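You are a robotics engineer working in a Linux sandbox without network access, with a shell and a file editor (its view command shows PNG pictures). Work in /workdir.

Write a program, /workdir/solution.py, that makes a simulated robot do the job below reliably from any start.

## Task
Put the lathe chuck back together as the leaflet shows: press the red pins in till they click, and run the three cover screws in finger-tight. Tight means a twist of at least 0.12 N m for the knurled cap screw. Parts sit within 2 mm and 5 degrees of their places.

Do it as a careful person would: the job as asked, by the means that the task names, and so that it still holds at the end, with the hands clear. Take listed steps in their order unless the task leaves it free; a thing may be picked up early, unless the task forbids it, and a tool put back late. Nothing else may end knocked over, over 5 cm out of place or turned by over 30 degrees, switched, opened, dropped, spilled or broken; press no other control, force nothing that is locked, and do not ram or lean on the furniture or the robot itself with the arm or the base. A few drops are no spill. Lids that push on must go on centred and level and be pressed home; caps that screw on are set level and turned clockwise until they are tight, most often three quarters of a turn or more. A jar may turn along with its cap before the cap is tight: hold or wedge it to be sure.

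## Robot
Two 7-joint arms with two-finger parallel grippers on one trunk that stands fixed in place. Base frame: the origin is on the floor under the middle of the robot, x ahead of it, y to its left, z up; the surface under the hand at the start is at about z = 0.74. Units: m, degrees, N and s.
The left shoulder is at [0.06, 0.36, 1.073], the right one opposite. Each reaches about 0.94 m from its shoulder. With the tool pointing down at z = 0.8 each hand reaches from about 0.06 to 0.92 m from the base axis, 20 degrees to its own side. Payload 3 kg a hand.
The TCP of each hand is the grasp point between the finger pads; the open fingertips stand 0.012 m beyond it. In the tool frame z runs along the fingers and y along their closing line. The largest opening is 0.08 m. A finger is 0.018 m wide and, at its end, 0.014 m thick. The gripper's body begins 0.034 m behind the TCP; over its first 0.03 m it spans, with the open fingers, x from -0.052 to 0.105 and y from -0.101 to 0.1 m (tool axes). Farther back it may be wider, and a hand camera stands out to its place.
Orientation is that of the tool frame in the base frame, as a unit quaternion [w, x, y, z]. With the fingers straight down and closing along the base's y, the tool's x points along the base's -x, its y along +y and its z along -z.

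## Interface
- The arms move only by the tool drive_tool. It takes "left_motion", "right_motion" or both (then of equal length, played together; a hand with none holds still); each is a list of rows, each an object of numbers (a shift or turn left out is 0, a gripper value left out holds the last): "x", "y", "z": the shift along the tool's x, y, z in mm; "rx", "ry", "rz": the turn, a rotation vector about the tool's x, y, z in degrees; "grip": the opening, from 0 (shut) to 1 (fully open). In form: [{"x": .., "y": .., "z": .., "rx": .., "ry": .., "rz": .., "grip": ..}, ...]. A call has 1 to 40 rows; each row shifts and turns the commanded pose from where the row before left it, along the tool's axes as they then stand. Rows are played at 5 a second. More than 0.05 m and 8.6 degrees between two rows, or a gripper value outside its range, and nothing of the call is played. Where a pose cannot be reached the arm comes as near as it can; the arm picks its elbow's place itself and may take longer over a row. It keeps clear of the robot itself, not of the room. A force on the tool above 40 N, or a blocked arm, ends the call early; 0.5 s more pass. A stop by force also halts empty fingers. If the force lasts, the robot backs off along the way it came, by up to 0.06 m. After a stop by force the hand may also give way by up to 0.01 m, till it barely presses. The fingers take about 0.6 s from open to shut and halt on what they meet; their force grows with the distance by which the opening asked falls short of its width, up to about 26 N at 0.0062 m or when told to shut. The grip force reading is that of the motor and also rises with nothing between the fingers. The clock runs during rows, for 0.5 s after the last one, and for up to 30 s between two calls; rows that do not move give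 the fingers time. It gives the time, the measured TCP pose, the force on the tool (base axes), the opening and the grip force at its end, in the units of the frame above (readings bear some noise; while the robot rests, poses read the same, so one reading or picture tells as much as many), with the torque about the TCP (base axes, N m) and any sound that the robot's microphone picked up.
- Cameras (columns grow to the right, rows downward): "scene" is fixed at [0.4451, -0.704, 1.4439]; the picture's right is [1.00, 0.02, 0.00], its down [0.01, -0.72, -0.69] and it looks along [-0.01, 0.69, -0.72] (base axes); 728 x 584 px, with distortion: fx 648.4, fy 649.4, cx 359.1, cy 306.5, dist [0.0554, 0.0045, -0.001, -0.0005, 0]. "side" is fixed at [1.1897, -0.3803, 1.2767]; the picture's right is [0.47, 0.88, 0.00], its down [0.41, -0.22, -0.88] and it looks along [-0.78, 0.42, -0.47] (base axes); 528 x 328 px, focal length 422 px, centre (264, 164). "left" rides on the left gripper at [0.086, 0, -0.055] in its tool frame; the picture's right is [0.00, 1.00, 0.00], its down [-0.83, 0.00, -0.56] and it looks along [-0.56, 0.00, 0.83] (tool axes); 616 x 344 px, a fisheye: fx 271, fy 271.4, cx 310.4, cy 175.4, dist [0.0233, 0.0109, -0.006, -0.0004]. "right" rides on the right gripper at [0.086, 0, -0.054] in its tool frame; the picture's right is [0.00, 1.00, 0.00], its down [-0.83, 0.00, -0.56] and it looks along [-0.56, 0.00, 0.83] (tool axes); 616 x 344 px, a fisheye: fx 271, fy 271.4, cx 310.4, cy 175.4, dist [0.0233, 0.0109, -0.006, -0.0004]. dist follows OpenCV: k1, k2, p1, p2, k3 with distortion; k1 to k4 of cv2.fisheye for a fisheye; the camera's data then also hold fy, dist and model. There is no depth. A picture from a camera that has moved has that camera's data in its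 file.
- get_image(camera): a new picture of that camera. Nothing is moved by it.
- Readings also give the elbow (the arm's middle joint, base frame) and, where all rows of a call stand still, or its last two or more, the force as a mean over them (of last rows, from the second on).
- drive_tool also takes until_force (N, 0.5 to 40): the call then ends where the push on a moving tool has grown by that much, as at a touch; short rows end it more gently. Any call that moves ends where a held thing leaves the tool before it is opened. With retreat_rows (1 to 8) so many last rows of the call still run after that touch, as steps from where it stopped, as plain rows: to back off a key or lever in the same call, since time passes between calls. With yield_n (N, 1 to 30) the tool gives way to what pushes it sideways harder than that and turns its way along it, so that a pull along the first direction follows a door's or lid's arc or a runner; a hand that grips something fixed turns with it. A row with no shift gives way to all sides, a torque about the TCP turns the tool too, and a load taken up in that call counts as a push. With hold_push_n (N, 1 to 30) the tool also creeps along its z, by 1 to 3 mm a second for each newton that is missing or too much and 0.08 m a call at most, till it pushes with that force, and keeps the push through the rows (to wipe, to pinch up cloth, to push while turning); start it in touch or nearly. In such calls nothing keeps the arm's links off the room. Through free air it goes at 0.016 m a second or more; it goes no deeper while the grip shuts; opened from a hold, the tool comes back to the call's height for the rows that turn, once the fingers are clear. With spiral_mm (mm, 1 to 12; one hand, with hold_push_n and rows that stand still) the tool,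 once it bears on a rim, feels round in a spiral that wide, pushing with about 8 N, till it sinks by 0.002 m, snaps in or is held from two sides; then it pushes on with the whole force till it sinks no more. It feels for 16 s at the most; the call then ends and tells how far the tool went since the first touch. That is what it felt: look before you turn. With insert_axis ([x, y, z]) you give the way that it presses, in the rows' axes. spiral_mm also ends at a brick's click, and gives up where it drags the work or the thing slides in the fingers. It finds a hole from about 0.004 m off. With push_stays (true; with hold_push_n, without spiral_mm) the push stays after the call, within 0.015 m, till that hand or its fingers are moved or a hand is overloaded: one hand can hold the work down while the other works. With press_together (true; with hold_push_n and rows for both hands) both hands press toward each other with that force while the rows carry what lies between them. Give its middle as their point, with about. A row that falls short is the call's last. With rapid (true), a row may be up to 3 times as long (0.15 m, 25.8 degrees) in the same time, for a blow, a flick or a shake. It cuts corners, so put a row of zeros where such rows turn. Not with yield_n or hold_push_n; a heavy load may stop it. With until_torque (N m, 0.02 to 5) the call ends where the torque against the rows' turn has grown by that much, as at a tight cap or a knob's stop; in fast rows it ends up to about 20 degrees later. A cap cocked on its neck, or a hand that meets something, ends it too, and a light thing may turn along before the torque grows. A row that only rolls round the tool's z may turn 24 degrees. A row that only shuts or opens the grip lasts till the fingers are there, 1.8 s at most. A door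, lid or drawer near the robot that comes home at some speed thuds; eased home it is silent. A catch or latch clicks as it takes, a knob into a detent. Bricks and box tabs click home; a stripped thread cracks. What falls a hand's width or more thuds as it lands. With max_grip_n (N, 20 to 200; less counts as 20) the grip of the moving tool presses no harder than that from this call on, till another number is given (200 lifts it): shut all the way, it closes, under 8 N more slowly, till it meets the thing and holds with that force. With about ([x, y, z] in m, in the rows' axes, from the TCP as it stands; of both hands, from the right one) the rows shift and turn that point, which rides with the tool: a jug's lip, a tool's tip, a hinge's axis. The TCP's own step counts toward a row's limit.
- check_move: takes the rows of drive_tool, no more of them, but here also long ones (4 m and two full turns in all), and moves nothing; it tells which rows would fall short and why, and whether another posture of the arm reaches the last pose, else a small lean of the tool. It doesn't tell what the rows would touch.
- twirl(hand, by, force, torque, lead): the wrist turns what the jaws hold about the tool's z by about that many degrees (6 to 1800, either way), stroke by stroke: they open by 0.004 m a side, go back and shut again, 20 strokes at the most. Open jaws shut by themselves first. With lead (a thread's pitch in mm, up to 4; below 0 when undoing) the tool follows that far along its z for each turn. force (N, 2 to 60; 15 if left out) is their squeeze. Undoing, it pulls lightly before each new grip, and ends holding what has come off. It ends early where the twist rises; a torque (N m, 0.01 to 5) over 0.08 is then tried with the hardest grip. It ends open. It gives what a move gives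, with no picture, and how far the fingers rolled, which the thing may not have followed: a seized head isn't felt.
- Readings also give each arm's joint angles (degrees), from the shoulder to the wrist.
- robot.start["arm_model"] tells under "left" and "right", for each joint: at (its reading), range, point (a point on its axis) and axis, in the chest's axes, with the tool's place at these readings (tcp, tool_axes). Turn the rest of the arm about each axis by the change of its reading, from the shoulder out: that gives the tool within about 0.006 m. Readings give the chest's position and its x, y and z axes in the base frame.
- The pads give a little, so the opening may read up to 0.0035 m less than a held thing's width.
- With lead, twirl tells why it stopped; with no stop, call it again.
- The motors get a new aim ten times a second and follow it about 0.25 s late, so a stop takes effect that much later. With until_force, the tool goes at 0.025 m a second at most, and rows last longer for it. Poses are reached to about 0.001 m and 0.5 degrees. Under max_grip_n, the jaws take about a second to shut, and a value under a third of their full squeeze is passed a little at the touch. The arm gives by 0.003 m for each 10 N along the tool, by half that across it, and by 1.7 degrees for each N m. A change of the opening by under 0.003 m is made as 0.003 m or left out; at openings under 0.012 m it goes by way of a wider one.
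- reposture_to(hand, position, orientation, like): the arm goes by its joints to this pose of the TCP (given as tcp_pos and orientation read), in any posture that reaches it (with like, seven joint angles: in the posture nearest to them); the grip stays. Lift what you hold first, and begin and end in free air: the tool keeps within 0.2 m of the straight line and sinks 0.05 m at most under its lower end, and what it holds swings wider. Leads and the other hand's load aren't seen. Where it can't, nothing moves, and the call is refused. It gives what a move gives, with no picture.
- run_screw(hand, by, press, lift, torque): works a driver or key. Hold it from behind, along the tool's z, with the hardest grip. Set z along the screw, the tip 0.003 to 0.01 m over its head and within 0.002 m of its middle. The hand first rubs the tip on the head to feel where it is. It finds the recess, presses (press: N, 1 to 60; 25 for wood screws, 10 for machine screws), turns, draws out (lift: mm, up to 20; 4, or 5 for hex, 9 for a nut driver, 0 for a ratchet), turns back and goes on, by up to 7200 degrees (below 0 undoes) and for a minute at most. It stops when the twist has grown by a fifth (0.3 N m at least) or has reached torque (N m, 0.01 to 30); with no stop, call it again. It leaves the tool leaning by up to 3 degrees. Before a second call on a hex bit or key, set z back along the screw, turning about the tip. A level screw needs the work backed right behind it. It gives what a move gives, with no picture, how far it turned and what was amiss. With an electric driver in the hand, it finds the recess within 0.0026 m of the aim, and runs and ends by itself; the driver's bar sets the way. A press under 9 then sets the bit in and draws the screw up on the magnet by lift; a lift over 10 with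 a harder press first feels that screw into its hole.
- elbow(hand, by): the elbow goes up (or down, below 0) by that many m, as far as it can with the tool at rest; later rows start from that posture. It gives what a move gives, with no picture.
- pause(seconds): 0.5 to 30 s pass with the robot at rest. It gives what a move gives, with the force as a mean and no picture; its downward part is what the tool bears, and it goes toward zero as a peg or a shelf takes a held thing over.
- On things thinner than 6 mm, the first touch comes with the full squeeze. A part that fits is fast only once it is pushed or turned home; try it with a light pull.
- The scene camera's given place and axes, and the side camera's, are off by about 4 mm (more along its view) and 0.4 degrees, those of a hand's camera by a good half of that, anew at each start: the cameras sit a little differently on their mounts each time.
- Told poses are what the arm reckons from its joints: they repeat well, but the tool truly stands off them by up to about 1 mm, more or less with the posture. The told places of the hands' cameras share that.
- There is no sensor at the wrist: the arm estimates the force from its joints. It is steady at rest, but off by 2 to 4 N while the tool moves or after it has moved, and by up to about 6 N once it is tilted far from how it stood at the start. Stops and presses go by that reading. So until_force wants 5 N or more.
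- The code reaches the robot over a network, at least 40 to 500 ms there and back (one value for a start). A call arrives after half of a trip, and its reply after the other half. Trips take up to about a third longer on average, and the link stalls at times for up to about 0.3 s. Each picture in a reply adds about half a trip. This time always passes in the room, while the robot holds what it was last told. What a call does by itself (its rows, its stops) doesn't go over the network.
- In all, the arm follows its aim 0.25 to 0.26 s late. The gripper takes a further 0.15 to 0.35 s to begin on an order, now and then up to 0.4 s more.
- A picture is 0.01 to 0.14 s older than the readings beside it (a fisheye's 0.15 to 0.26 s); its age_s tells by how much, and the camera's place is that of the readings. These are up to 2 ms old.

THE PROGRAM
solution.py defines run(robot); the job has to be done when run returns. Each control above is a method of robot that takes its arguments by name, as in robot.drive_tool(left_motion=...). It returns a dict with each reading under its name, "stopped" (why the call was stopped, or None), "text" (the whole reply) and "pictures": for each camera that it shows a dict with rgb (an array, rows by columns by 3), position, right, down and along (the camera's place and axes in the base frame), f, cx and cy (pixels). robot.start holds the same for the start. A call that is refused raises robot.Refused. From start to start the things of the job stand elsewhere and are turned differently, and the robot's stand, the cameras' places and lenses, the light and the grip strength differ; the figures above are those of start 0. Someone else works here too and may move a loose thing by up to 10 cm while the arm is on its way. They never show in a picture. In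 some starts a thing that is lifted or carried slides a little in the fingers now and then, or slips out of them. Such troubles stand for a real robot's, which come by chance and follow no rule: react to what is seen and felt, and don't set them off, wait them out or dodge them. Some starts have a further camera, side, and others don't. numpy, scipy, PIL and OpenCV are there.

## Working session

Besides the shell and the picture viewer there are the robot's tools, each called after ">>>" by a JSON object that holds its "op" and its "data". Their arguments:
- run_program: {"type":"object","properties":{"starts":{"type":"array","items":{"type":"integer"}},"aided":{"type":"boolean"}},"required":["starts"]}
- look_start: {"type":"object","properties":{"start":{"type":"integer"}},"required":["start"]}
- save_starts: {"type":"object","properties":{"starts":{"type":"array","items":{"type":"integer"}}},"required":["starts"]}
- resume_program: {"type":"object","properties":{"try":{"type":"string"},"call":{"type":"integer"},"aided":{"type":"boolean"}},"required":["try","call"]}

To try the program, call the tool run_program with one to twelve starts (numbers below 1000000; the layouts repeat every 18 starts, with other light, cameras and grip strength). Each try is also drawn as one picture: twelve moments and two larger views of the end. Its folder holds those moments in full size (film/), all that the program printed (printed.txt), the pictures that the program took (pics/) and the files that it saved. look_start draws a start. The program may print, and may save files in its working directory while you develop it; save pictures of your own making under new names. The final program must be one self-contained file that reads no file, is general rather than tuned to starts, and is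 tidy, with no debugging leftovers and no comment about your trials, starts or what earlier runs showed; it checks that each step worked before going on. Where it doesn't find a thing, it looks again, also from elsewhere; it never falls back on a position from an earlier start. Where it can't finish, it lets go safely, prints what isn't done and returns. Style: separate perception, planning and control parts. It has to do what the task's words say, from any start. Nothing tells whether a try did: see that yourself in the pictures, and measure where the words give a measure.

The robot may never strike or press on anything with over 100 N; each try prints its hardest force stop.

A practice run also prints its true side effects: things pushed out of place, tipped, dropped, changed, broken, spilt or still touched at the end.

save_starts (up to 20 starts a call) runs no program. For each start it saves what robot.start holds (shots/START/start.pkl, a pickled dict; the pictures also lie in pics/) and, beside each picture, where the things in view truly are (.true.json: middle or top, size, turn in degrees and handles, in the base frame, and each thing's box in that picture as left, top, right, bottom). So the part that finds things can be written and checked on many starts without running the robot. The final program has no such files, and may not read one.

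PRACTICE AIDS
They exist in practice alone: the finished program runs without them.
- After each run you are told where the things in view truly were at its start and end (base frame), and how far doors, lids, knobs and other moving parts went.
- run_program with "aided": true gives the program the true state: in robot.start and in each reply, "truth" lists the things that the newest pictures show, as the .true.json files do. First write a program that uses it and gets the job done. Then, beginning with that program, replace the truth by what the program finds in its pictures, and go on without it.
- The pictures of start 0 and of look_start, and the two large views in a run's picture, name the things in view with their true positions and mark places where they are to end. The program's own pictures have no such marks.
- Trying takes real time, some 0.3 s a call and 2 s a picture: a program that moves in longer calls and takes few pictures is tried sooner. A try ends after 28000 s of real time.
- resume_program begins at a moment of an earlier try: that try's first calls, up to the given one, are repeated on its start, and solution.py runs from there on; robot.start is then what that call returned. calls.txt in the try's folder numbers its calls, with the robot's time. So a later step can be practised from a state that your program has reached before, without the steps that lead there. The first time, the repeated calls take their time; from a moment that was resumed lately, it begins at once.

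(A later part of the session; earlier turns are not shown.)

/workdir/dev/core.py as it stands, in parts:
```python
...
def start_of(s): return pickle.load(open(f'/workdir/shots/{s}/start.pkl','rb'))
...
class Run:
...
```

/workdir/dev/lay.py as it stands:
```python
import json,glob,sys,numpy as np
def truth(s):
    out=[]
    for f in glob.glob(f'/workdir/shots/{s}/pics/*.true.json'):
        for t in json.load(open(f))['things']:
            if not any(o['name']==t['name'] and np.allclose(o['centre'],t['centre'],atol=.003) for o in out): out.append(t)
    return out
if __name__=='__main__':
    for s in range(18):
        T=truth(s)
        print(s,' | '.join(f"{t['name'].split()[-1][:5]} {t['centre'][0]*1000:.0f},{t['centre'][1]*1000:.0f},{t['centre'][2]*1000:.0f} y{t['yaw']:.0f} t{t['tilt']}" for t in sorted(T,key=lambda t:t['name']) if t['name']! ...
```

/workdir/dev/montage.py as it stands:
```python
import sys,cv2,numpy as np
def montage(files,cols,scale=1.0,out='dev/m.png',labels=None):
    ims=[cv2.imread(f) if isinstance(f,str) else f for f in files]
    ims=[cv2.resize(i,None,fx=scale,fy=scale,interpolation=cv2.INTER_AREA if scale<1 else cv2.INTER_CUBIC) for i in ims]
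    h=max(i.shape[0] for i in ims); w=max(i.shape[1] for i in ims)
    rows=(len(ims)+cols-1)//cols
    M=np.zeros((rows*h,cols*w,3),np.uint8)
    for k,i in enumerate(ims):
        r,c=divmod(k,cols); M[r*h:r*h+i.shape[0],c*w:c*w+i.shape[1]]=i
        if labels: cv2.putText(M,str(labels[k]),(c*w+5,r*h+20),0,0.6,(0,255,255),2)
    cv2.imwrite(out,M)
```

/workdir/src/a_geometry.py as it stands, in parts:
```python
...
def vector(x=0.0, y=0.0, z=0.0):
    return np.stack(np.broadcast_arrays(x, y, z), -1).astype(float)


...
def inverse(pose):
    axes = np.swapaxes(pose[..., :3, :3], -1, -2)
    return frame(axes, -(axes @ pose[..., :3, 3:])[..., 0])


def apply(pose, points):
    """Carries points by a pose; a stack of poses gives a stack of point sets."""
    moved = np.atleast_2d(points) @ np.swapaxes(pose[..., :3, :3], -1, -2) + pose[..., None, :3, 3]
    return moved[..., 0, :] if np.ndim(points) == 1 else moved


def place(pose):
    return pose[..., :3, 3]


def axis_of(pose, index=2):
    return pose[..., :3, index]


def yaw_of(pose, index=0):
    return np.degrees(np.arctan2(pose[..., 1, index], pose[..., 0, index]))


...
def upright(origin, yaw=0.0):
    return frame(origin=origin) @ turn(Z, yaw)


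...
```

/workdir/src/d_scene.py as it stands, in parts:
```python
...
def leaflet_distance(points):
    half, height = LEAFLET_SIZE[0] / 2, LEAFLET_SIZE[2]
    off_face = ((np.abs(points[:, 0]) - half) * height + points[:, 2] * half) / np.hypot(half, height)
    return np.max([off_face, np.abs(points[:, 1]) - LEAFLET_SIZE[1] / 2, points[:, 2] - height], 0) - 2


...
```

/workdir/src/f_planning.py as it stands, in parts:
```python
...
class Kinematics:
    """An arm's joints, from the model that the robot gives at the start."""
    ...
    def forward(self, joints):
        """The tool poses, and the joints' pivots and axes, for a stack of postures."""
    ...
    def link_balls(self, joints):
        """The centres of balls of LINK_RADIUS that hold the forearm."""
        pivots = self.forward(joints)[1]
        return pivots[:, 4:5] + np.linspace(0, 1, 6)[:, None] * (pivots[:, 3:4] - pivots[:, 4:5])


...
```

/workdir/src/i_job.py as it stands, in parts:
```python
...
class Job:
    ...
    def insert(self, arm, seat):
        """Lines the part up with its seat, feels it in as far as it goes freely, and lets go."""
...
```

View /workdir/dev/m.png

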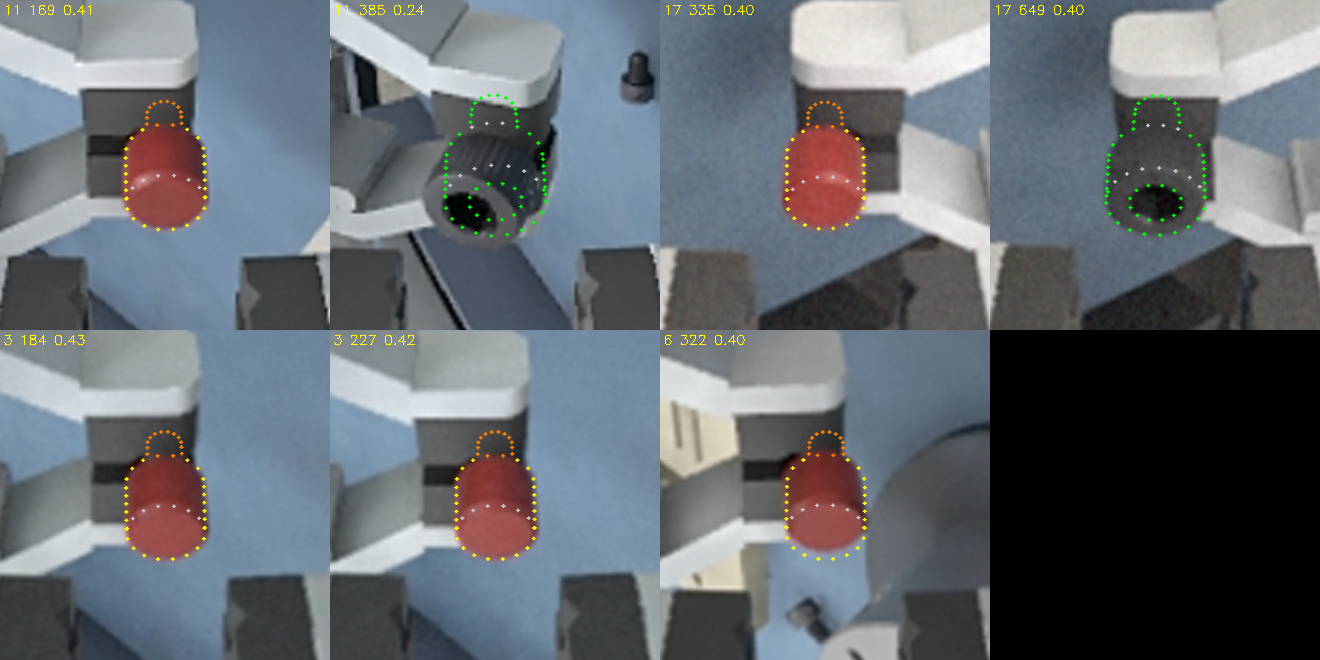

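```bash
cd /workdir && cat src/d_scene.py
```

```text
# ======================================================================================================
# Perception: what stands where on the table
# ======================================================================================================

class Part:
    """A part of the job, where it was last seen, and whether it has been put in its place."""

    def __init__(self, shape, pose, fitted=False):
        self.shape, self.pose, self.fitted = shape, pose, fitted

    @property
    def centre(self):
        return apply(self.pose, self.shape.middle * Z)


class Scene:
    """The chuck (from the middle of its rim), the parts block, the leaflet and the parts."""

    def __init__(self):
        self.chuck = self.block = self.leaflet = self.free_table = None
        self.parts = []
        self.dismissed = []  # (shape, place) where a close look found no such part
        self.troubles = []  # places where fetching a part went wrong

    def loose(self, shape):
        return [part for part in self.parts if part.shape is shape and not part.fitted]

    def easiest(self, shape):
        """The loose part of this kind that has given the least trouble and lies nearest to the chuck."""
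        return min(self.loose(shape), default=None, key=lambda part: (
            sum(level_distance(part.centre, spot) < 20 for spot in self.troubles),
            level_distance(part.centre, place(self.chuck))))

    def support(self, points):
        """The height of the table, chuck plate or block under the points."""
        height = np.full(np.shape(points)[:-1], TABLE)
        if self.chuck is not None:
            height[level_distance(points, place(self.chuck)) < PLATE_RADIUS] += PLATE_HEIGHT
        if self.block is not None:
            local = apply(inverse(self.block), points)
            over = (np.abs(local[..., :2]) < np.array(BLOCK_SIZE) / 2).all(-1)
            height = np.where(over, TABLE + np.where(local[..., 0] > 0, BLOCK_STEPS[1], BLOCK_STEPS[0]), height)
        return height

    def clearance(self, points, ignore=()):
        """The distance from each point to the nearest thing that stands on the table, up to about 60 mm.
        Until the table has been seen, the leaflet may stand anywhere on its far side."""
        flat = points.reshape(-1, 3)
        room = np.minimum(1000.0 - flat[:, 0] + np.maximum(flat[:, 2] - 1150, 0), 200)
        if self.chuck is None:
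            room = np.minimum(room, np.maximum(flat[:, 2] - TABLE - LEAFLET_SIZE[2], 450 - flat[:, 0]))
        for pose, extent, distance in self.obstacles(ignore):
            near = np.flatnonzero((flat[:, 2] < pose[2, 3] + extent + 60)
                                  & (np.abs(flat[:, :2] - place(pose)[:2]) < extent + 60).all(1))
            if len(near):
                room[near] = np.minimum(room[near], distance(apply(inverse(pose), flat[near])))
        return room.reshape(points.shape[:-1])

    def obstacles(self, ignore):
        if self.chuck is not None:
            yield self.chuck, PLATE_RADIUS, chuck_distance
        if self.block is not None:
            yield self.block, BLOCK_SIZE[1], block_distance
        if self.leaflet is not None:
            yield self.leaflet, LEAFLET_SIZE[2], leaflet_distance
        for part in self.parts:
            if part not in ignore:
                yield part.pose, max(part.shape.radius, part.shape.tip), part.shape.distance


def chuck_distance(points):
    clamps = [box_distance(apply(turn(Z, -angle), points), (RIM_RADIUS, -8, PLATE_TOP), (97, 8, PLATE_TOP + 12))
              for angle in SCREW_ANGLES]
    return np.min(clamps + [tube_distance(points, -RIM_HEIGHT, PLATE_TOP, PLATE_RADIUS),
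                            tube_distance(points, PLATE_TOP, CAVITY_FLOOR, RIM_RADIUS),
                            tube_distance(points, PLATE_TOP, 0, RIM_RADIUS, CAVITY_RADIUS),
                            tube_distance(points, PLATE_TOP, -4, 19)], 0)


def block_distance(points):
    x, y = np.array(BLOCK_SIZE) / 2
    rails = [box_distance(points, (-69, side - 11, 0), (-38, side + 11, RAIL_HEIGHT)) for side in CRADLE_PLACES]
    return np.min(rails + [box_distance(points, (-x, -y, 0), (x, y, BLOCK_STEPS[0])),
                           box_distance(points, (0, -y, 0), (x, y, BLOCK_STEPS[1]))], 0)


def leaflet_distance(points):
    half, height = LEAFLET_SIZE[0] / 2, LEAFLET_SIZE[2]
    off_face = ((np.abs(points[:, 0]) - half) * height + points[:, 2] * half) / np.hypot(half, height)
    return np.max([off_face, np.abs(points[:, 1]) - LEAFLET_SIZE[1] / 2, points[:, 2] - height], 0) - 2


def hull_mask(view, points):
    mask = np.zeros(view.rgb.shape[:2], np.uint8)
    cv2.fillConvexPoly(mask, cv2.convexHull(view.project(points).round().astype(np.int32)), 1)
    return mask


def hidden_mask(view, scene):
    """Where the fingers, the leaflet and the chuck's body hide the table in a picture."""
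    rows, columns = np.indices(view.rgb.shape[:2])
    tip = view.project(apply(view.tool, vector(PAD_HALF, view.opening / 2 - 6, FINGERTIP + 4)))
    mask = ((rows > tip[1]) & (np.abs(columns - view.centre[0]) > tip[0] - view.centre[0])).astype(np.uint8)
    if scene.chuck is not None:
        rim = (RIM_RADIUS + 3) * heading(np.arange(0, 360, 10))
        mask |= hull_mask(view, apply(scene.chuck, np.vstack([rim + 2 * Z, rim + (PLATE_TOP + 12) * Z])))
    if scene.leaflet is not None:
        depth, width, height = LEAFLET_SIZE
        up, side = combinations(np.linspace(0, 1, 8), (-1, 1))
        for along in np.linspace(-width / 2 + 17, width / 2 - 17, 11):
            mask |= hull_mask(view, apply(scene.leaflet, np.vstack(
                [vector(side * (depth / 2 * (1 - up) + 5), along + end, up * (height + 6)) for end in (-23, 23)])))
    return mask


class Chart:
    """The views laid together as seen from straight above, and how far each cell looks like each kind of surface."""
    CELL = 2.5
    GRID = vector(*np.meshgrid(np.arange(150, 1000, CELL), np.arange(-720, 720, CELL), indexing="ij"))

    def __init__(self, views, scene, height):
        self.points = self.GRID + vector(z=height)
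        total, weights = 0, 1e-6
        for view in views:
            pixels, sight = view.project(self.points), place(view.pose) - self.points
            seen = view.in_picture(pixels) & (view.sample(pixels, hidden_mask(view, scene) * np.float32(1)) == 0)
            tone = tone_of(view.rgb)
            around = cv2.medianBlur(np.clip(45 * tone[..., 2], 0, 255).astype(np.uint8), 41) / np.float32(45)
            layers = view.sample(pixels, np.dstack([tone, tone[..., 2] - around]))
            layers[..., :3] -= self.table_tone(layers[seen][:, :3])
            weight = seen * (400 * sight[..., 2] / (sight ** 2).sum(-1)) ** 4
            total, weights = total + layers * weight[..., None], weights + weight
        red, blue, light, contrast = np.moveaxis(total / weights[..., None], -1, 0)
        warm = ramp(red - blue, 0.10, 0.22)
        self.table = (weights > 1e-3) * (1 - warm) * ramp(-red - blue, 0.42, 0.22) * ramp(light, -0.9, -0.5)
        on_table = self.table_top()
        red, blue, contrast, warm = red * on_table, blue * on_table, contrast * on_table, warm * on_table
        self.red = ramp(red + blue, 0.2, 0.6)
        self.green = ramp(-red - blue, 0.22, 0.42)
        self.orange = ramp(np.minimum(red, -blue), 0.22, 0.36)
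        self.beige = ramp(-blue, 0.21, 0.27) * ramp(red, 0.08, 0.16) * (1 - self.orange)
        self.grey = warm * ramp(-blue, 0.29, 0.23) * (1 - self.red)
        self.pale, self.dusky = self.grey * ramp(light, -0.6, -0.2), self.grey * ramp(light, 0.1, -0.25)
        self.dark = ramp(contrast, -0.15, -0.65) * (1 - self.red) * (1 - self.green) * (1 - self.orange)
        self.table *= on_table * (1 - self.dark)

    def table_top(self):
        """The cells within the table's outline."""
        solid = cv2.morphologyEx((self.table > 0.5).astype(np.uint8), cv2.MORPH_OPEN, np.ones((15, 15), np.uint8))
        if solid.any():
            cv2.fillConvexPoly(solid, cv2.convexHull(cv2.findNonZero(solid)), 1)
        return solid

    @staticmethod
    def table_tone(tones):
        """The table is the large, bright, blue surface."""
        tones = tones[tones[:, 2] > np.percentile(tones[:, 2], 90) - 0.9]
        blueness = tones[:, 1] - tones[:, 0]
        return np.median(tones[blueness > np.percentile(blueness, 92) - 0.14], 0)

    def mean(self, layer, region, extent, yaw=0.0):
        """The mean of a layer over a region, given as a test of (x, y), laid on every cell in turn."""
        steps = np.arange(-int(extent / self.CELL), int(extent / self.CELL) + 1) * self.CELL
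        local = apply(turn(Z, -yaw), vector(*np.meshgrid(steps, steps, indexing="ij")))
        kernel = region(local[..., 0], local[..., 1]).astype(np.float32)
        return cv2.filter2D(layer.astype(np.float32), -1, kernel / kernel.sum(), borderType=cv2.BORDER_CONSTANT)

    def ring_mean(self, layer, inner, outer):
        return self.mean(layer, lambda x, y: (np.hypot(x, y) >= inner) & (np.hypot(x, y) <= outer), outer)

    def box_mean(self, layer, x_range, half_width, yaw):
        return self.mean(layer, lambda x, y: (x >= x_range[0]) & (x <= x_range[1]) & (np.abs(y) <= half_width),
                         np.hypot(np.abs(x_range).max(), half_width), yaw)

    def peaks(self, score_at, least, count, apart, yaws=(0.0,)):
        """The best places by a score that may depend on the yaw, as poses on the chart's surface."""
        scores = np.array([score_at(yaw) for yaw in yaws[:len(yaws) if count > 0 else 1]])
        best, found = scores.max(0), []
        while len(found) < count and best.max() > least:
            cell = np.unravel_index(best.argmax(), best.shape)
            found.append(upright(self.points[cell], yaws[scores[:, cell[0], cell[1]].argmax()]))
            best[level_distance(self.points, self.points[cell]) < apart] = 0
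        return found


ON_TABLE = (8, 8, 0.5, 0.01, 0.01, 5)


def find_leaflet(views, chart):
    front, half = -LEAFLET_SIZE[0] / 2, LEAFLET_SIZE[1] / 2

    def score(yaw):
        foot = chart.box_mean(chart.pale, (front, front + 40), half, yaw)
        return 2 * foot - chart.box_mean(chart.pale, (front - 30, front + 40), half + 30, yaw) - 0.5
    guesses = [peak @ shift(y=along) for peak in chart.peaks(score, 0.25, 2, 80, np.arange(-40, 41, 4))
               for along in range(-60, 61, 20)]
    return best_fit(LEAFLET, views, guesses, ON_TABLE, reach=8).pose if guesses else None


def find_block(views, chart):
    x, y = np.array(BLOCK_SIZE) / 2
    for guess in chart.peaks(lambda yaw: chart.box_mean(chart.beige, (-x, x), y, yaw), 0.45, 1, 1, range(0, 180, 6)):
        guesses = raised(guess, TABLE - guess[2, 3]) @ turn(Z, (0, 180, -4, 176, 4, 184))
        return best_fit(BLOCK, views, guesses, ON_TABLE).pose
    return None


def find_chuck(views, scene):
    chart = Chart(views, scene, TABLE + RIM_HEIGHT)
    score = chart.ring_mean(chart.pale, 50, RIM_RADIUS) - chart.ring_mean(chart.pale, 105, 135)
    guesses = [peak @ shift(*nudge) @ turn(Z, yaw) for peak in chart.peaks(lambda _: score, 0.25, 2, 100)
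               for nudge in ((0, 0), (12, 0), (-12, 0), (0, 12), (0, -12)) for yaw in (0, 30)]
    if not guesses:
        return None
    centred = best_fit(CHUCK, views, guesses, (10, 10, 1, 0.01, 0.01, 5), reach=7)
    fit = best_fit(CHUCK, views, centred.pose @ turn(Z, np.arange(0, 120, 5)), (2, 2, 1, 0.01, 0.01, 3), reach=2.5)
    return fit.pose if fit.score > 0.17 else None


def cradles(block):
    """The poses in which the block's three cradles hold a pinion."""
    return block @ lying(vector(-66.3, CRADLE_PLACES, CRADLE_HEIGHT), 0)


def find_discs(views, chart, wanted):
    def band(layer, inner, outer):
        return chart.ring_mean(layer, inner, outer) - chart.ring_mean(layer, outer + 7, outer + 16)

    shining = np.maximum(chart.orange, chart.beige)
    scores = {GEAR: lambda: band(np.maximum(chart.dusky, 0.6 * chart.grey), 24, 47),
              RING: lambda: np.maximum(band(chart.orange, 20, 26), band(shining, 20, 26) - chart.ring_mean(shining, 0, 14)),
              COVER: lambda: chart.ring_mean(chart.green, 18, 50)}
    for shape in wanted:
        yaws = np.arange(0, 120, 12) if shape is COVER else [0]
        guesses = [raised(peak, -7) @ turn(Z, yaw)
                   for peak in chart.peaks(lambda _: scores[shape](), 0.2, 3, 60) for yaw in yaws]
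        fit = best_fit(shape, views, guesses, (6, 6, 3, 3, 3, 6)) if guesses else None
        if fit and fit.score > shape.least_score:
            yield Part(shape, fit.pose)


def find_rods(chart, scene, wanted):
    """The likeliest places of the pinions, pins and screws. A close look has to tell how each one lies."""
    def away_from(parts, gap):
        return np.min([np.ones(chart.points.shape[:2])] + [
            part.shape.distance(apply(inverse(part.pose), chart.points)) > gap for part in parts], 0)

    def guesses(shape, score_at, least, apart, yaws=(0.0,)):
        doubt = 0.6 ** sum(level_distance(chart.points, spot) < 12 for kind, spot in scene.dismissed if kind is shape)
        count = wanted.get(shape, 0) - sum(part.shape is shape for part in found)
        return [Part(shape, lying(place(peak), yaw_of(peak)) @ shift(z=-shape.middle))
                for peak in chart.peaks(lambda yaw: doubt * clear * score_at(yaw), least, count, apart, yaws)]

    plain = chuck_distance(apply(inverse(scene.chuck), chart.points)) > 3
    steel, found = np.maximum(chart.grey, chart.dark), []
    if scene.block is not None:
        cradled = [Part(PINION, pose) for pose in cradles(scene.block)]
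        found += [part for part in cradled if steel[away_from([part], -1) == 0].mean() > 0.55]
        plain = plain * away_from(cradled, 9)
        for hole in apply(scene.block, BLOCK_HOLES):
            plain = plain * (level_distance(chart.points, hole) > 7)
    bare = np.maximum(chart.table, scene.support(chart.points) > TABLE)
    clear = away_from(scene.parts, 3) * ramp(chart.ring_mean(bare, 14, 45), 0.25, 0.5)
    bar = steel * away_from(found, 9) * (level_distance(chart.points, place(scene.chuck)) > PLATE_RADIUS + 2)
    found += guesses(PINION, lambda yaw: 1.3 * chart.box_mean(bar, (-21, 21), 7, yaw)
                     - 0.8 * chart.box_mean(bar, (-32, 32), 20, yaw), 0.35, 35, range(0, 180, 15))
    dark = chart.dark * plain * away_from(found, 4)
    found += guesses(PIN, lambda _: chart.ring_mean(chart.red, 0, 5), 0.12, 14)
    return found + guesses(SCREW, lambda _: chart.ring_mean(dark, 0, 8) - chart.ring_mean(dark, 18, 26) / 2, 0.15, 18)


def read_scene(scene, views, wanted):
    """Brings the scene up to date from overview pictures. `wanted` tells how many of each part are still loose."""
    scene.leaflet = scene.block = None
    chart = Chart(views, scene, TABLE)
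    scene.leaflet = find_leaflet(views, chart)
    if scene.chuck is None:
        scene.chuck = find_chuck(views, scene)
    if scene.chuck is None:
        return
    scene.block = find_block(views, Chart(views, scene, TABLE + np.mean(BLOCK_STEPS)))
    chart = Chart(views, scene, scene.support(Chart.GRID) + 7)
    scene.free_table = chart.points[chart.ring_mean(chart.table, 0, 45) > 0.93] * [1, 1, 0] + TABLE * Z
    scene.parts = [part for part in scene.parts if part.fitted]
    scene.parts += find_discs(views, chart, [shape for shape in (GEAR, RING, COVER) if shape in wanted])
    scene.parts += find_rods(chart, scene, wanted)
```

```bash
cd /workdir && grep -A4 "#264 " runs/020_start6/log.txt | cut -c1-130; grep -h "snap" runs/020_start*/log.txt | sed -E 's/.*_force=([0-9]+).*/\1/' | sort | uniq -c; grep -h "heard" runs/0{17,20}_start*/log.txt | sed -E 's/.*heard: ([a-z ,]+).*/\1/' | sort | uniq -c; grep -B3 -A2 "blocked" runs/020_start5/log.txt | cut -c1-210 | head -12;  grep -B3 "fingers met" runs/020_start11/log.txt | cut -c1-170; grep -B4 "no clear way" runs/020_start17/log.txt | cut -c1-170
```

```text
 625.6  #264 l m2 [679.8  50.3 841.2] F [-0.6  0.7  1.5] w 0.0 j7 60  
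 629.2  #265 l m14 [681.1  49.8 836.9] F [-12.3   6.5  36. ] w 0.0 j7 60 _force=38 
 630.5  #266 l m2 [680.2  50.1 833. ] F [-4.3  2.5 21.1] w 0.0 j7 60  heard: snap
 632.2  #267 l m4 [680.1  50.1 833. ] F [-5.5  3.4 26.8] w 0.0 j7 60 _force=7 
 633.5  #268 l m2 [680.   50.3 833. ] F [ 1.2 -0.6 12.9] w 0.0 j7 60  
      1  630.5  #266 l m2 [680.2  50.1 833. ] F [-4.3  2.5 21.1] w 0.0 j7 60  heard: snap
      6 33
      1 snap
      9 snap 
      2 thud
 879.9 FIT101 block pics [354, 356, 359, 361, 363, 365, 368, 370, 372, 374, 377, 379] at [ 475.95 -361.67  739.59] axis [-0. -0.  1.] score 0.6  
 879.9 FIT102 cover pics [354, 356, 359, 361, 363, 365, 368, 370, 372, 374, 377, 379] at [476.24 321.68 739.13] axis [ 0.01 -0.02  1.  ] score 0.38  
 894.5  #380 r J [ 400.3 -470.8 1050.2] F [ 0.1 -0.4 -0.7] w 79.6 [ -9 -33  -9 154  -6  59 -13]  
 898.5  #381 l J [844.5 295.2 807.9] F [ 1.7 -1.1  1.4] w 80.0 [-2 66  7 54 14 61 84]  the left forearm leant on something, up to 17 N | stopped (left hand): the arm was blocked; the commanded pose is now the m
 898.5 SETBACK a move of the left hand was stopped: stopped (left hand): the arm was blocked; the commanded pose is now the measured one
 902.4  #382 l J [ 399.6  469.8 1049.7] F [ 2.8 -0.2  0.7] w 80.0 [ -7 -33 -10 154  -7  60 -12]  
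 477.0  #249 r m9 [ 465.1 -336.2  775.5] F [ 0.7 -0.3 -0.1] w 23.4 j7 22 _force=10 
 478.7  #250 r m6 [ 464.3 -335.1  771.5] F [ 0.5 -1.  -0.5] w 23.4 j7 22 _force=8 STOP5
 479.9  #251 r m4 [ 464.3 -335.1  771.5] F [ 0.4 -0.8 -0.8] w 23.4 j7 22 _force=8 STOP3
 479.9 SETBACK the fingers met something on the way down
1053.5  #540 r J [ 424.5 -230.6  850.2] F [-2.3 -1.3 -1.1] w 6.5 [   2    9    3  148   56   55 -152]  
1053.5 FIT103 screw pics [541] at [-11.32  -0.04   5.13] axis [ 1.    0.   -0.01] score 0.36 moved [ 0.17 -0.04 -0.26 -0.11  0.45 -0.  ]
1053.5 FIT104 screw pics [541] at [-13.31   0.     7.53] axis [ 0.89 -0.   -0.46] score 0.51  
1055.3  #542 l g [ 400.   470.1 1049.9] F [-0.7  1.  -1.3] w 23.9 j7 -12  
1055.3 SETBACK there is no clear way for the left hand
```

```bash
cd /workdir && grep -h "_force=14" runs/020_start*/log.txt | sed -E 's/ +/ /g; s/j7 -?[0-9]+//' | cut -c8-100 | head -40 | paste - - | cut -c1-200; grep -c "" runs/020_start17/log.txt; sed -n '/#486 /,/NOTE screw/p' runs/020_start17/log.txt | sed -E 's/ +/ /g' | cut -c1-110 | awk 'NR<16 || /STOP|NOTE/'
```

```text
#86 r m12 [530.1 170.4 799.3] F [-4. 3.1 1.3] w 0.0  _force=14 	#156 r m12 [529.1 29.9 799.7] F [-4.2 -6. 1.4] w 0.0  _force=14 
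#194 r m12 [651.5 99.6 801. ] F [ 8.5 1.1 -2.7] w 0.0  _force=14 	#88 r m12 [429.9 121. 800.4] F [-2.9 3.9 -1.3] w 0.0  _force=14 
#118 r m12 [431.3 -17.8 800.6] F [-1.5 -2.2 -0.2] w 0.0  _force=14 	#143 r m12 [551.3 51.5 799.8] F [ 6.4 0. -1.6] w 0.0  _force=14 
#91 r m12 [599.7 -50.5 800.1] F [ 0.5 -1.4 0.1] w 0.0  _force=14 	#116 r m12 [479.6 19.7 800.6] F [-2.4 2.3 0.1] w 0.0  _force=14 
#152 r m12 [551.3 -0.5 800.5] F [ 3.3 1.6 -0.2] w 0.0  _force=14 	#177 r m12 [429.5 70.1 800. ] F [-4.2 6.2 -2. ] w 0.0  _force=14 
#202 r m12 [430.6 -70.6 798.8] F [-3.9 -8.8 0.8] w 0.0  _force=14 	#86 r m12 [600.8 50.3 799.8] F [ 3.9 -0.1 0. ] w 0.0  _force=14 
#115 r m12 [478.7 120.1 799.3] F [-3.5 3.8 0.5] w 0.0  _force=14 	#87 r m12 [551. 50. 800.4] F [ 5.3 -0.1 -1.3] w 0.0  _force=14 
#113 r m12 [429.8 120.7 798.9] F [-2. 5. -1.6] w 0.0  _force=14 	#142 r m12 [431.5 -19. 799.4] F [ 2.5 -1.5 0.4] w 0.0  _force=14 
#109 r m12 [651. 0.5 799.9] F [ 3.7 -1.5 -1.1] w 0.0  _force=14 	#135 r m12 [529.6 70.5 799.9] F [-2.2 2. -0.9] w 0.0  _force=14 
#161 r m12 [530.4 -70. 799.9] F [-4.3 -7.3 3.3] w 0.0  _force=14 	#106 r m12 [429.6 20.5 799.8] F [-2.3 4.6 -3.7] w 0.0  _force=14 
#229 r m12 [ 429.7 -120.1 799.2] F [-1.7 -5. -1.4] w 0.0  _force=14 	#83 r m12 [701. 49.6 800.9] F [ 3.1 -1. -2.9] w 0.0  _force=14 
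#135 r m12 [579.2 120.4 800.8] F [-4.5 3.6 -1.1] w 0.0  _force=14 	#166 r m12 [579.9 -18. 799.4] F [-2.7 -1. -0.7] w 0.0  _force=14 
#90 r m12 [429.2 70.1 800.2] F [-1.4 3.6 0.2] w 0.0  _force=14 	#117 r m12 [428.8 -70.2 799.9] F [-2.3 -5.1 1.3] w 0.0  _force=14 
#141 r m12 [551. -0. 800.9] F [ 4.9 -0.7 -1.3] w 0.0  _force=14 	#91 r m12 [551. 99.5 800. ] F [ 4. -1.3 -0.1] w 0.0  _force=14 
#119 r m12 [430. 170.2 800.5] F [-2.4 5. 0.7] w 0.0  _force=14 	#87 r m12 [477.8 169.9 799.7] F [-3.4 3.8 1.4] w 0.0  _force=14 
#113 r m12 [478.4 30.7 800.6] F [-2.5 -3.5 -1.9] w 0.0  _force=14 	#137 r m12 [600.3 101.1 800.8] F [ 4.7 -1.1 -1.1] w 0.0  _force=14 
761
 950.2 #486 l m2 [501.6 53.4 852.2] F [-1.1 0.7 -1.2] w 13.3 j7 67 
 952.0 #487 l m6 [501.1 53.3 841.8] F [-0.6 0.8 0.2] w 13.3 j7 69 _force=8 STOP6
 953.0 #488 l m2 [501.1 53.3 841.8] F [-1. 1.2 2.8] w 13.3 j7 69 _force=8 
 959.7 #489 l m30 [498.8 52.5 840.6] F [-1.3 1.2 0. ] w 13.3 j7 -133 torque=0.3 
 960.8 #490 l g [498.8 52.4 840.6] F [-1.2 0.3 0. ] w 23.1 j7 -133 
 963.5 #491 l m10 [499.6 52.8 841. ] F [-1.4 0.3 0.2] w 23.1 j7 80 
 964.5 #492 l m2 [499.5 51.9 835. ] F [0.5 0.6 0.7] w 23.1 j7 76 
 965.7 #493 l g [499.6 51.8 834.9] F [ 0.2 -0.4 -1.1] w 14.6 j7 76 
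 968.4 #494 l m10 [500.6 52.2 834.1] F [ 1.3 0.5 -1. ] w 14.6 j7 -138 torque=0.3 
 969.9 #495 l g [499.7 52.2 834.1] F [-1.7 0.6 -0.3] w 23.4 j7 -138 
 972.8 #496 l m11 [500.2 51.9 833.8] F [-1.6 0.9 0.2] w 23.4 j7 76 
 974.0 #497 l g [499.8 52. 833.9] F [-2. 2.3 0.1] w 14.6 j7 75 
 976.7 #498 l m10 [500.2 52.4 832.8] F [ 1.9 -0.2 -0.8] w 14.6 j7 -138 torque=0.3 
 978.2 #499 l g [499.4 52. 832.9] F [-1.5 0.8 -0.5] w 23.4 j7 -138 
 981.1 #500 l m11 [500. 52. 833.] F [-0.8 0. -0.2] w 23.4 j7 76 
1008.9 #515 l m10 [499.9 52.2 831.4] F [-1.8 -0.2 0.2] w 14.3 j7 55 torque=0.3 STOP3
1013.4 #519 l m10 [500. 52.3 831.4] F [-0.4 0.7 0.7] w 13.3 j7 66 torque=0.15 STOP3
1019.8 #523 l m11 [500.1 52.1 837.4] F [-0.6 -0.1 -0.6] w 0.0 j7 66 _force=7 STOP11
1021.3 #524 l m4 [500.1 52.1 837.5] F [-0.6 0.1 -0.4] w 0.0 j7 66 _force=7 STOP4
1021.3 NOTE screw height -0.23 -0.3
```

```bash
cd /workdir && grep -E "FIT[0-9]+ leaflet" runs/020_start5/log.txt | sed -E 's/pics \[.*\] at/at/' | cut -c1-100; cat > dev/q1.py <<'E'
from core import *
print([ (k,v) for k,v in truth(5).items() if 'leaf' in k or 'stand' in k] if isinstance(truth(5),dict) else [t for t in truth(5) if 'leaf' in str(t)])
R=Run('020_start5')
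for k,f in enumerate(R.rec['fits']):
    if f['shape']=='leaflet': print(k,place(f['pose']),yaw_of(f['pose']),f['score'])
E
python dev/q1.py; grep -A6 "#382 " runs/020_start5/log.txt | cut -c1-140; ls runs/020_start5/film; tail -3 runs/020_start5/printed.txt | cut -c1-200
```

```text
  18.3 FIT2 leaflet at [707.58  27.09 741.59] axis [0. 0. 1.] score 0.46  
 124.6 FIT17 leaflet at [707.83  27.17 741.23] axis [ 0. -0.  1.] score 0.42  
 328.1 FIT37 leaflet at [707.75  27.6  741.54] axis [0. 0. 1.] score 0.44  
 430.9 FIT46 leaflet at [708.27  27.92 741.22] axis [0. 0. 1.] score 0.41  
 451.9 FIT49 leaflet at [764.53  44.08 739.99] axis [-0. -0.  1.] score 0.1  
 572.9 FIT61 leaflet at [709.42  26.44 741.27] axis [0. 0. 1.] score 0.42  
 618.7 FIT66 leaflet at [710.02  27.11 741.57] axis [0. 0. 1.] score 0.45  
 640.2 FIT69 leaflet at [767.24  45.74 740.01] axis [ 0. -0.  1.] score 0.09  
 686.1 FIT74 leaflet at [710.04  26.9  741.62] axis [0. 0. 1.] score 0.46  
 706.5 FIT77 leaflet at [782.73  29.48 740.04] axis [ 0. -0.  1.] score 0.1  
 748.6 FIT82 leaflet at [712.62  27.05 740.82] axis [ 0. -0.  1.] score 0.38  
 768.8 FIT85 leaflet at [781.54  29.22 740.  ] axis [ 0. -0.  1.] score 0.09  
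 793.8 FIT88 leaflet at [709.81  26.35 743.62] axis [0. 0. 1.] score 0.44  
 835.3 FIT94 leaflet at [710.54  27.37 741.04] axis [ 0. -0.  1.] score 0.4  
 855.7 FIT97 leaflet at [771.32  46.4  740.03] axis [ 0. -0.  1.] score 0.1  
 879.9 FIT100 leaflet at [709.95  26.51 743.35] axis [0. 0. 1.] score 0.45  
[{'name': 'leaflet', 'centre': [0.707, 0.027, 0.873], 'size': [0.42, 0.193, 0.265], 'yaw': -82.0, 'tilt': 0, 'foot_top_z': [0.74, 1.005], 'box': [269, 71, 417, 206]}]
2 [707.58  27.09 741.59] 8.089636079577508 0.45556684673382963
17 [707.83  27.17 741.23] 8.334562703812031 0.4197571271354392
37 [707.75  27.6  741.54] 8.21384151763662 0.4408947625886851
46 [708.27  27.92 741.22] 8.304733080586798 0.40863699990636754
49 [764.53  44.08 739.99] 29.634355713671905 0.09875634871670202
61 [709.42  26.44 741.27] 7.523333194482551 0.4230822759546436
66 [710.02  27.11 741.57] 7.604627575584631 0.4454102638803292
69 [767.24  45.74 740.01] 30.289207447336707 0.08870464996471934
74 [710.04  26.9  741.62] 7.529812233859927 0.45648483314666083
77 [782.73  29.48 740.04] 32.80473413505535 0.09643969998375879
82 [712.62  27.05 740.82] 7.397010029127364 0.3796672200743449
85 [781.54  29.22 740.  ] 32.5867480783578 0.09032647939488844
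88 [709.81  26.35 743.62] 7.368066528278132 0.4444424865788212
94 [710.54  27.37 741.04] 7.8108240716516395 0.39799287975079617
97 [771.32  46.4  740.03] 30.727985959324442 0.09664507553765642
100 [709.95  26.51 743.35] 7.370368719899241 0.45260522174797047
 902.4  #382 l J [ 399.6  469.8 1049.7] F [ 2.8 -0.2  0.7] w 80.0 [ -7 -33 -10 154  -7  60 -12]  
00_0s.png
01_38s.png
02_79s.png
03_103s.png
04_154s.png
05_197s.png
06_283s.png
07_356s.png
08_519s.png
09_652s.png
10_852s.png
11_902s.png
Not done: the screw at 300 degrees round the chuck.
cpu 190 calls 382 pics 106
```

```bash
cd /workdir && cat > dev/q2.py <<'E'
from core import *
st=start_of(5); 
for side in ('left','right'):
    K=Kinematics(st,side); 
    T,P,A=K.forward(np.array([st[side+'_joint angles']],float)); print(side,st[side+'_joint angles']); print(np.hstack([P[0],A[0]])); print(K.limits.T)
K=Kinematics(st,'left'); q=np.array([[-2,66,7,54,14,61,84.]]); T,P,A=K.forward(q); print(P[0],A[0,5],place(T[0]),axis_of(T[0]))
L=upright(vector(707,27,740),8); print(leaflet_distance(apply(inverse(L),K.link_balls(q)[0])), K.link_balls(q)[0])
ims=[cv2.imread(f'/workdir/runs/020_start5/film/{n}') for n in ('10_852s.png','05_197s.png')]+[cv2.imread('/workdir/start0/pics/000_side.png')]
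montage(ims,2,scale=0.9)
E
python dev/q2.py
```

```text
left [35.3, -12.9, 7.0, 131.9, 1.8, 60.9, 41.3]
[[  59.66  360.02 1072.9     0.      0.     -1.  ]
 [  59.66  360.02 1072.9     0.58    0.82    0.  ]
 [   2.08  400.78 1380.96    0.18   -0.13   -0.97]
 [  61.4   346.47 1399.19    0.67    0.74    0.03]
 [ 342.25   96.91 1284.6    -0.66    0.58    0.49]
 [ 342.25   96.91 1284.6     0.66    0.75   -0.  ]
 [ 408.45   38.87 1177.62   -0.      0.      1.  ]]
[[-164.  -99. -164.    6. -164.  -33. -209.]
 [ 164.   99.  164.  174.  164.  179.  119.]]
right [-7.7, -36.3, -1.0, 151.5, -0.7, 64.7, -8.3]
[[  59.94 -359.98 1072.9     0.      0.      1.  ]
 [  59.94 -359.98 1072.9     0.13    0.99    0.  ]
 [-125.41 -335.   1327.53   -0.59    0.08    0.81]
 [ -59.76 -345.34 1376.38    0.15    0.99    0.01]
 [ 318.8  -400.82 1287.48    0.9    -0.13   -0.43]
 [ 318.8  -400.82 1287.48    0.14    0.99   -0.  ]
 [ 406.05 -413.4  1180.62    0.     -0.     -1.  ]]
[[-164.  -99. -164.    6. -164.  -33. -209.]
 [ 164.   99.  164.  174.  164.  179.  119.]]
[[  59.66  360.02 1072.9 ]
 [  59.66  360.02 1072.9 ]
 [ 348.19  370.25 1201.43]
 [ 381.78  361.35 1126.64]
 [ 755.72  342.6  1007.86]
 [ 755.72  342.6  1007.86]
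 [ 842.53  317.17  902.92]] [-0.11  0.94 -0.32] [841.9  285.24 808.16] [-0.01 -0.32 -0.95]
[ 93.75 107.87 121.99 144.06 221.29 298.51] [[ 755.72  342.6  1007.86]
 [ 680.93  346.35 1031.62]
 [ 606.14  350.1  1055.37]
 [ 531.36  353.85 1079.13]
 [ 456.57  357.6  1102.89]
 [ 381.78  361.35 1126.64]]
```

View /workdir/dev/m.png

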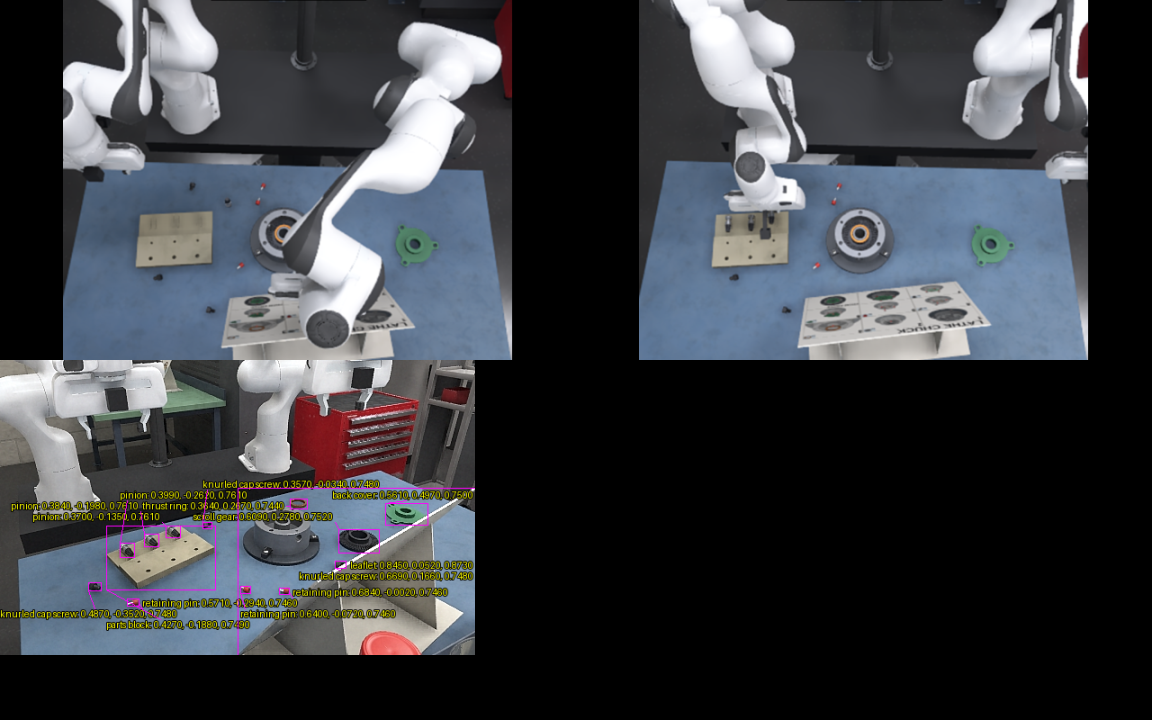

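```bash
cd /workdir && for n in leaflet block; do for s in 1 2 3 4 5 6 7 8 9 11 16 17; do echo -n "$s:"; grep -E "FIT[0-9]+ $n pics \[[0-9]+, [0-9]+, " runs/020_start$s/log.txt | sed -E 's/.*score ([0-9.]+).*/\1/' | sort -n | sed -n '1p;$p' | tr '\n' ' '; done; echo; done; grep -B14 "fingers met" runs/020_start11/log.txt | grep FIT | cut -c1-150; python - <<'E'
import sys; sys.path.insert(0,'/workdir/dev')
from core import *
for t in truth(11):
    if any(k in t['name'] for k in ('pin','screw','block')): print(t['name'],t['centre'],t['yaw'],t['tilt'])
E
cat dev/p3.py | head -60
```

```text
1:0.43 0.45 2:0.41 0.45 3:0.41 0.41 4:0.43 0.45 5:0.09 0.46 6:0.37 0.45 7:0.42 0.42 8:0.39 0.45 9:0.39 0.39 11:0.43 0.48 16:0.42 0.44 17:0.35 0.41 
1:0.57 0.59 2:0.5 0.53 3:0.55 0.55 4:0.59 0.59 5:0.58 0.6 6:0.56 0.57 7:0.58 0.59 8:0.55 0.61 9:0.62 0.62 11:0.58 0.63 16:0.57 0.6 17:0.51 0.55 
 462.3 FIT55 block pics [243, 245] at [ 489.14 -236.47  740.16] axis [-0. -0.  1.] score 0.51 moved [-1.58 -0.47 -0.   -0.   -0.   -0.45]
 462.3 FIT56 red pin pics [243, 245] at [ 469.74 -340.4   749.76] axis [ 0.8  -0.6  -0.06] score 0.27  
 462.3 FIT57 red pin pics [243, 245] at [ 470.17 -340.14  750.09] axis [ 0.75 -0.66 -0.09] score 0.29  
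 474.3 FIT58 red pin pics [248] at [ 470.3  -339.84  756.05] axis [ 0.75 -0.67 -0.  ] score 0.19 moved [-0.1  -0.31 -0.13 -0.12 -0.06  0.  ]
pinion [0.446, -0.172, 0.761] -90.0 90
pinion [0.446, -0.237, 0.761] -90.0 90
pinion [0.445, -0.302, 0.761] -90.0 90
retaining pin [0.64, -0.131, 0.746] -104.0 90
knurled cap screw [0.37, -0.067, 0.748] 21.0 90
retaining pin [0.474, -0.343, 0.756] -129.0 90
knurled cap screw [0.681, -0.199, 0.748] -174.0 90
retaining pin [0.339, -0.18, 0.746] 157.0 90
knurled cap screw [0.504, -0.421, 0.748] -177.0 90
parts block [0.489, -0.237, 0.749] -90.0 0
import re,sys
src=open('p2.py').read().replace("            msg+=' [%s %s at %s]'","            DBG(e,locals()); msg+=' [%s %s at %s]'")
def DBG(e,L):
    import traceback; tb=e.__traceback__
    while tb.tb_next: tb=tb.tb_next
    f=tb.tb_frame.f_locals; P=L['P']
    if 'rises' in f:
        a=f['arm']; print('route',a.side,'from',place(a.tool),yaw_of(a.tool),'to',place(f['goal']),yaw_of(f['goal']))
        for nm in ('rises','falls'): print(' ',nm,[(int(p[2,3]),j.round().astype(int).tolist(),round(float(P.room(p[None],a.opening,load=a.load)[0][0])),round(float(P.link_room(a,j[None])[0]))) for p,j in f[nm]])
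    else:
        part=f['part']; print('grasp',part.centre,yaw_of(part.pose,2),'chuck',place(P.scene.chuck),'leaflet d',leaflet_distance(apply(inverse(P.scene.leaflet),part.centre[None])))
        for d,fam in grip_choices(part):
            for g in fam:
                r=P.room(g.tools,g.opening,[part]); m=np.minimum(r[0],r[1]+50*(r[1]>-.1)); i=m.argmax(); print('  ',d,round(g.opening),len(m),'best room %.1f'%m[i],'yaw %.0f'%yaw_of(g.tools[i]),'lean %.0f'%angle_between(axis_of(g.tools[i]),-Z),'n free',(m>0).sum())
exec(src)
```

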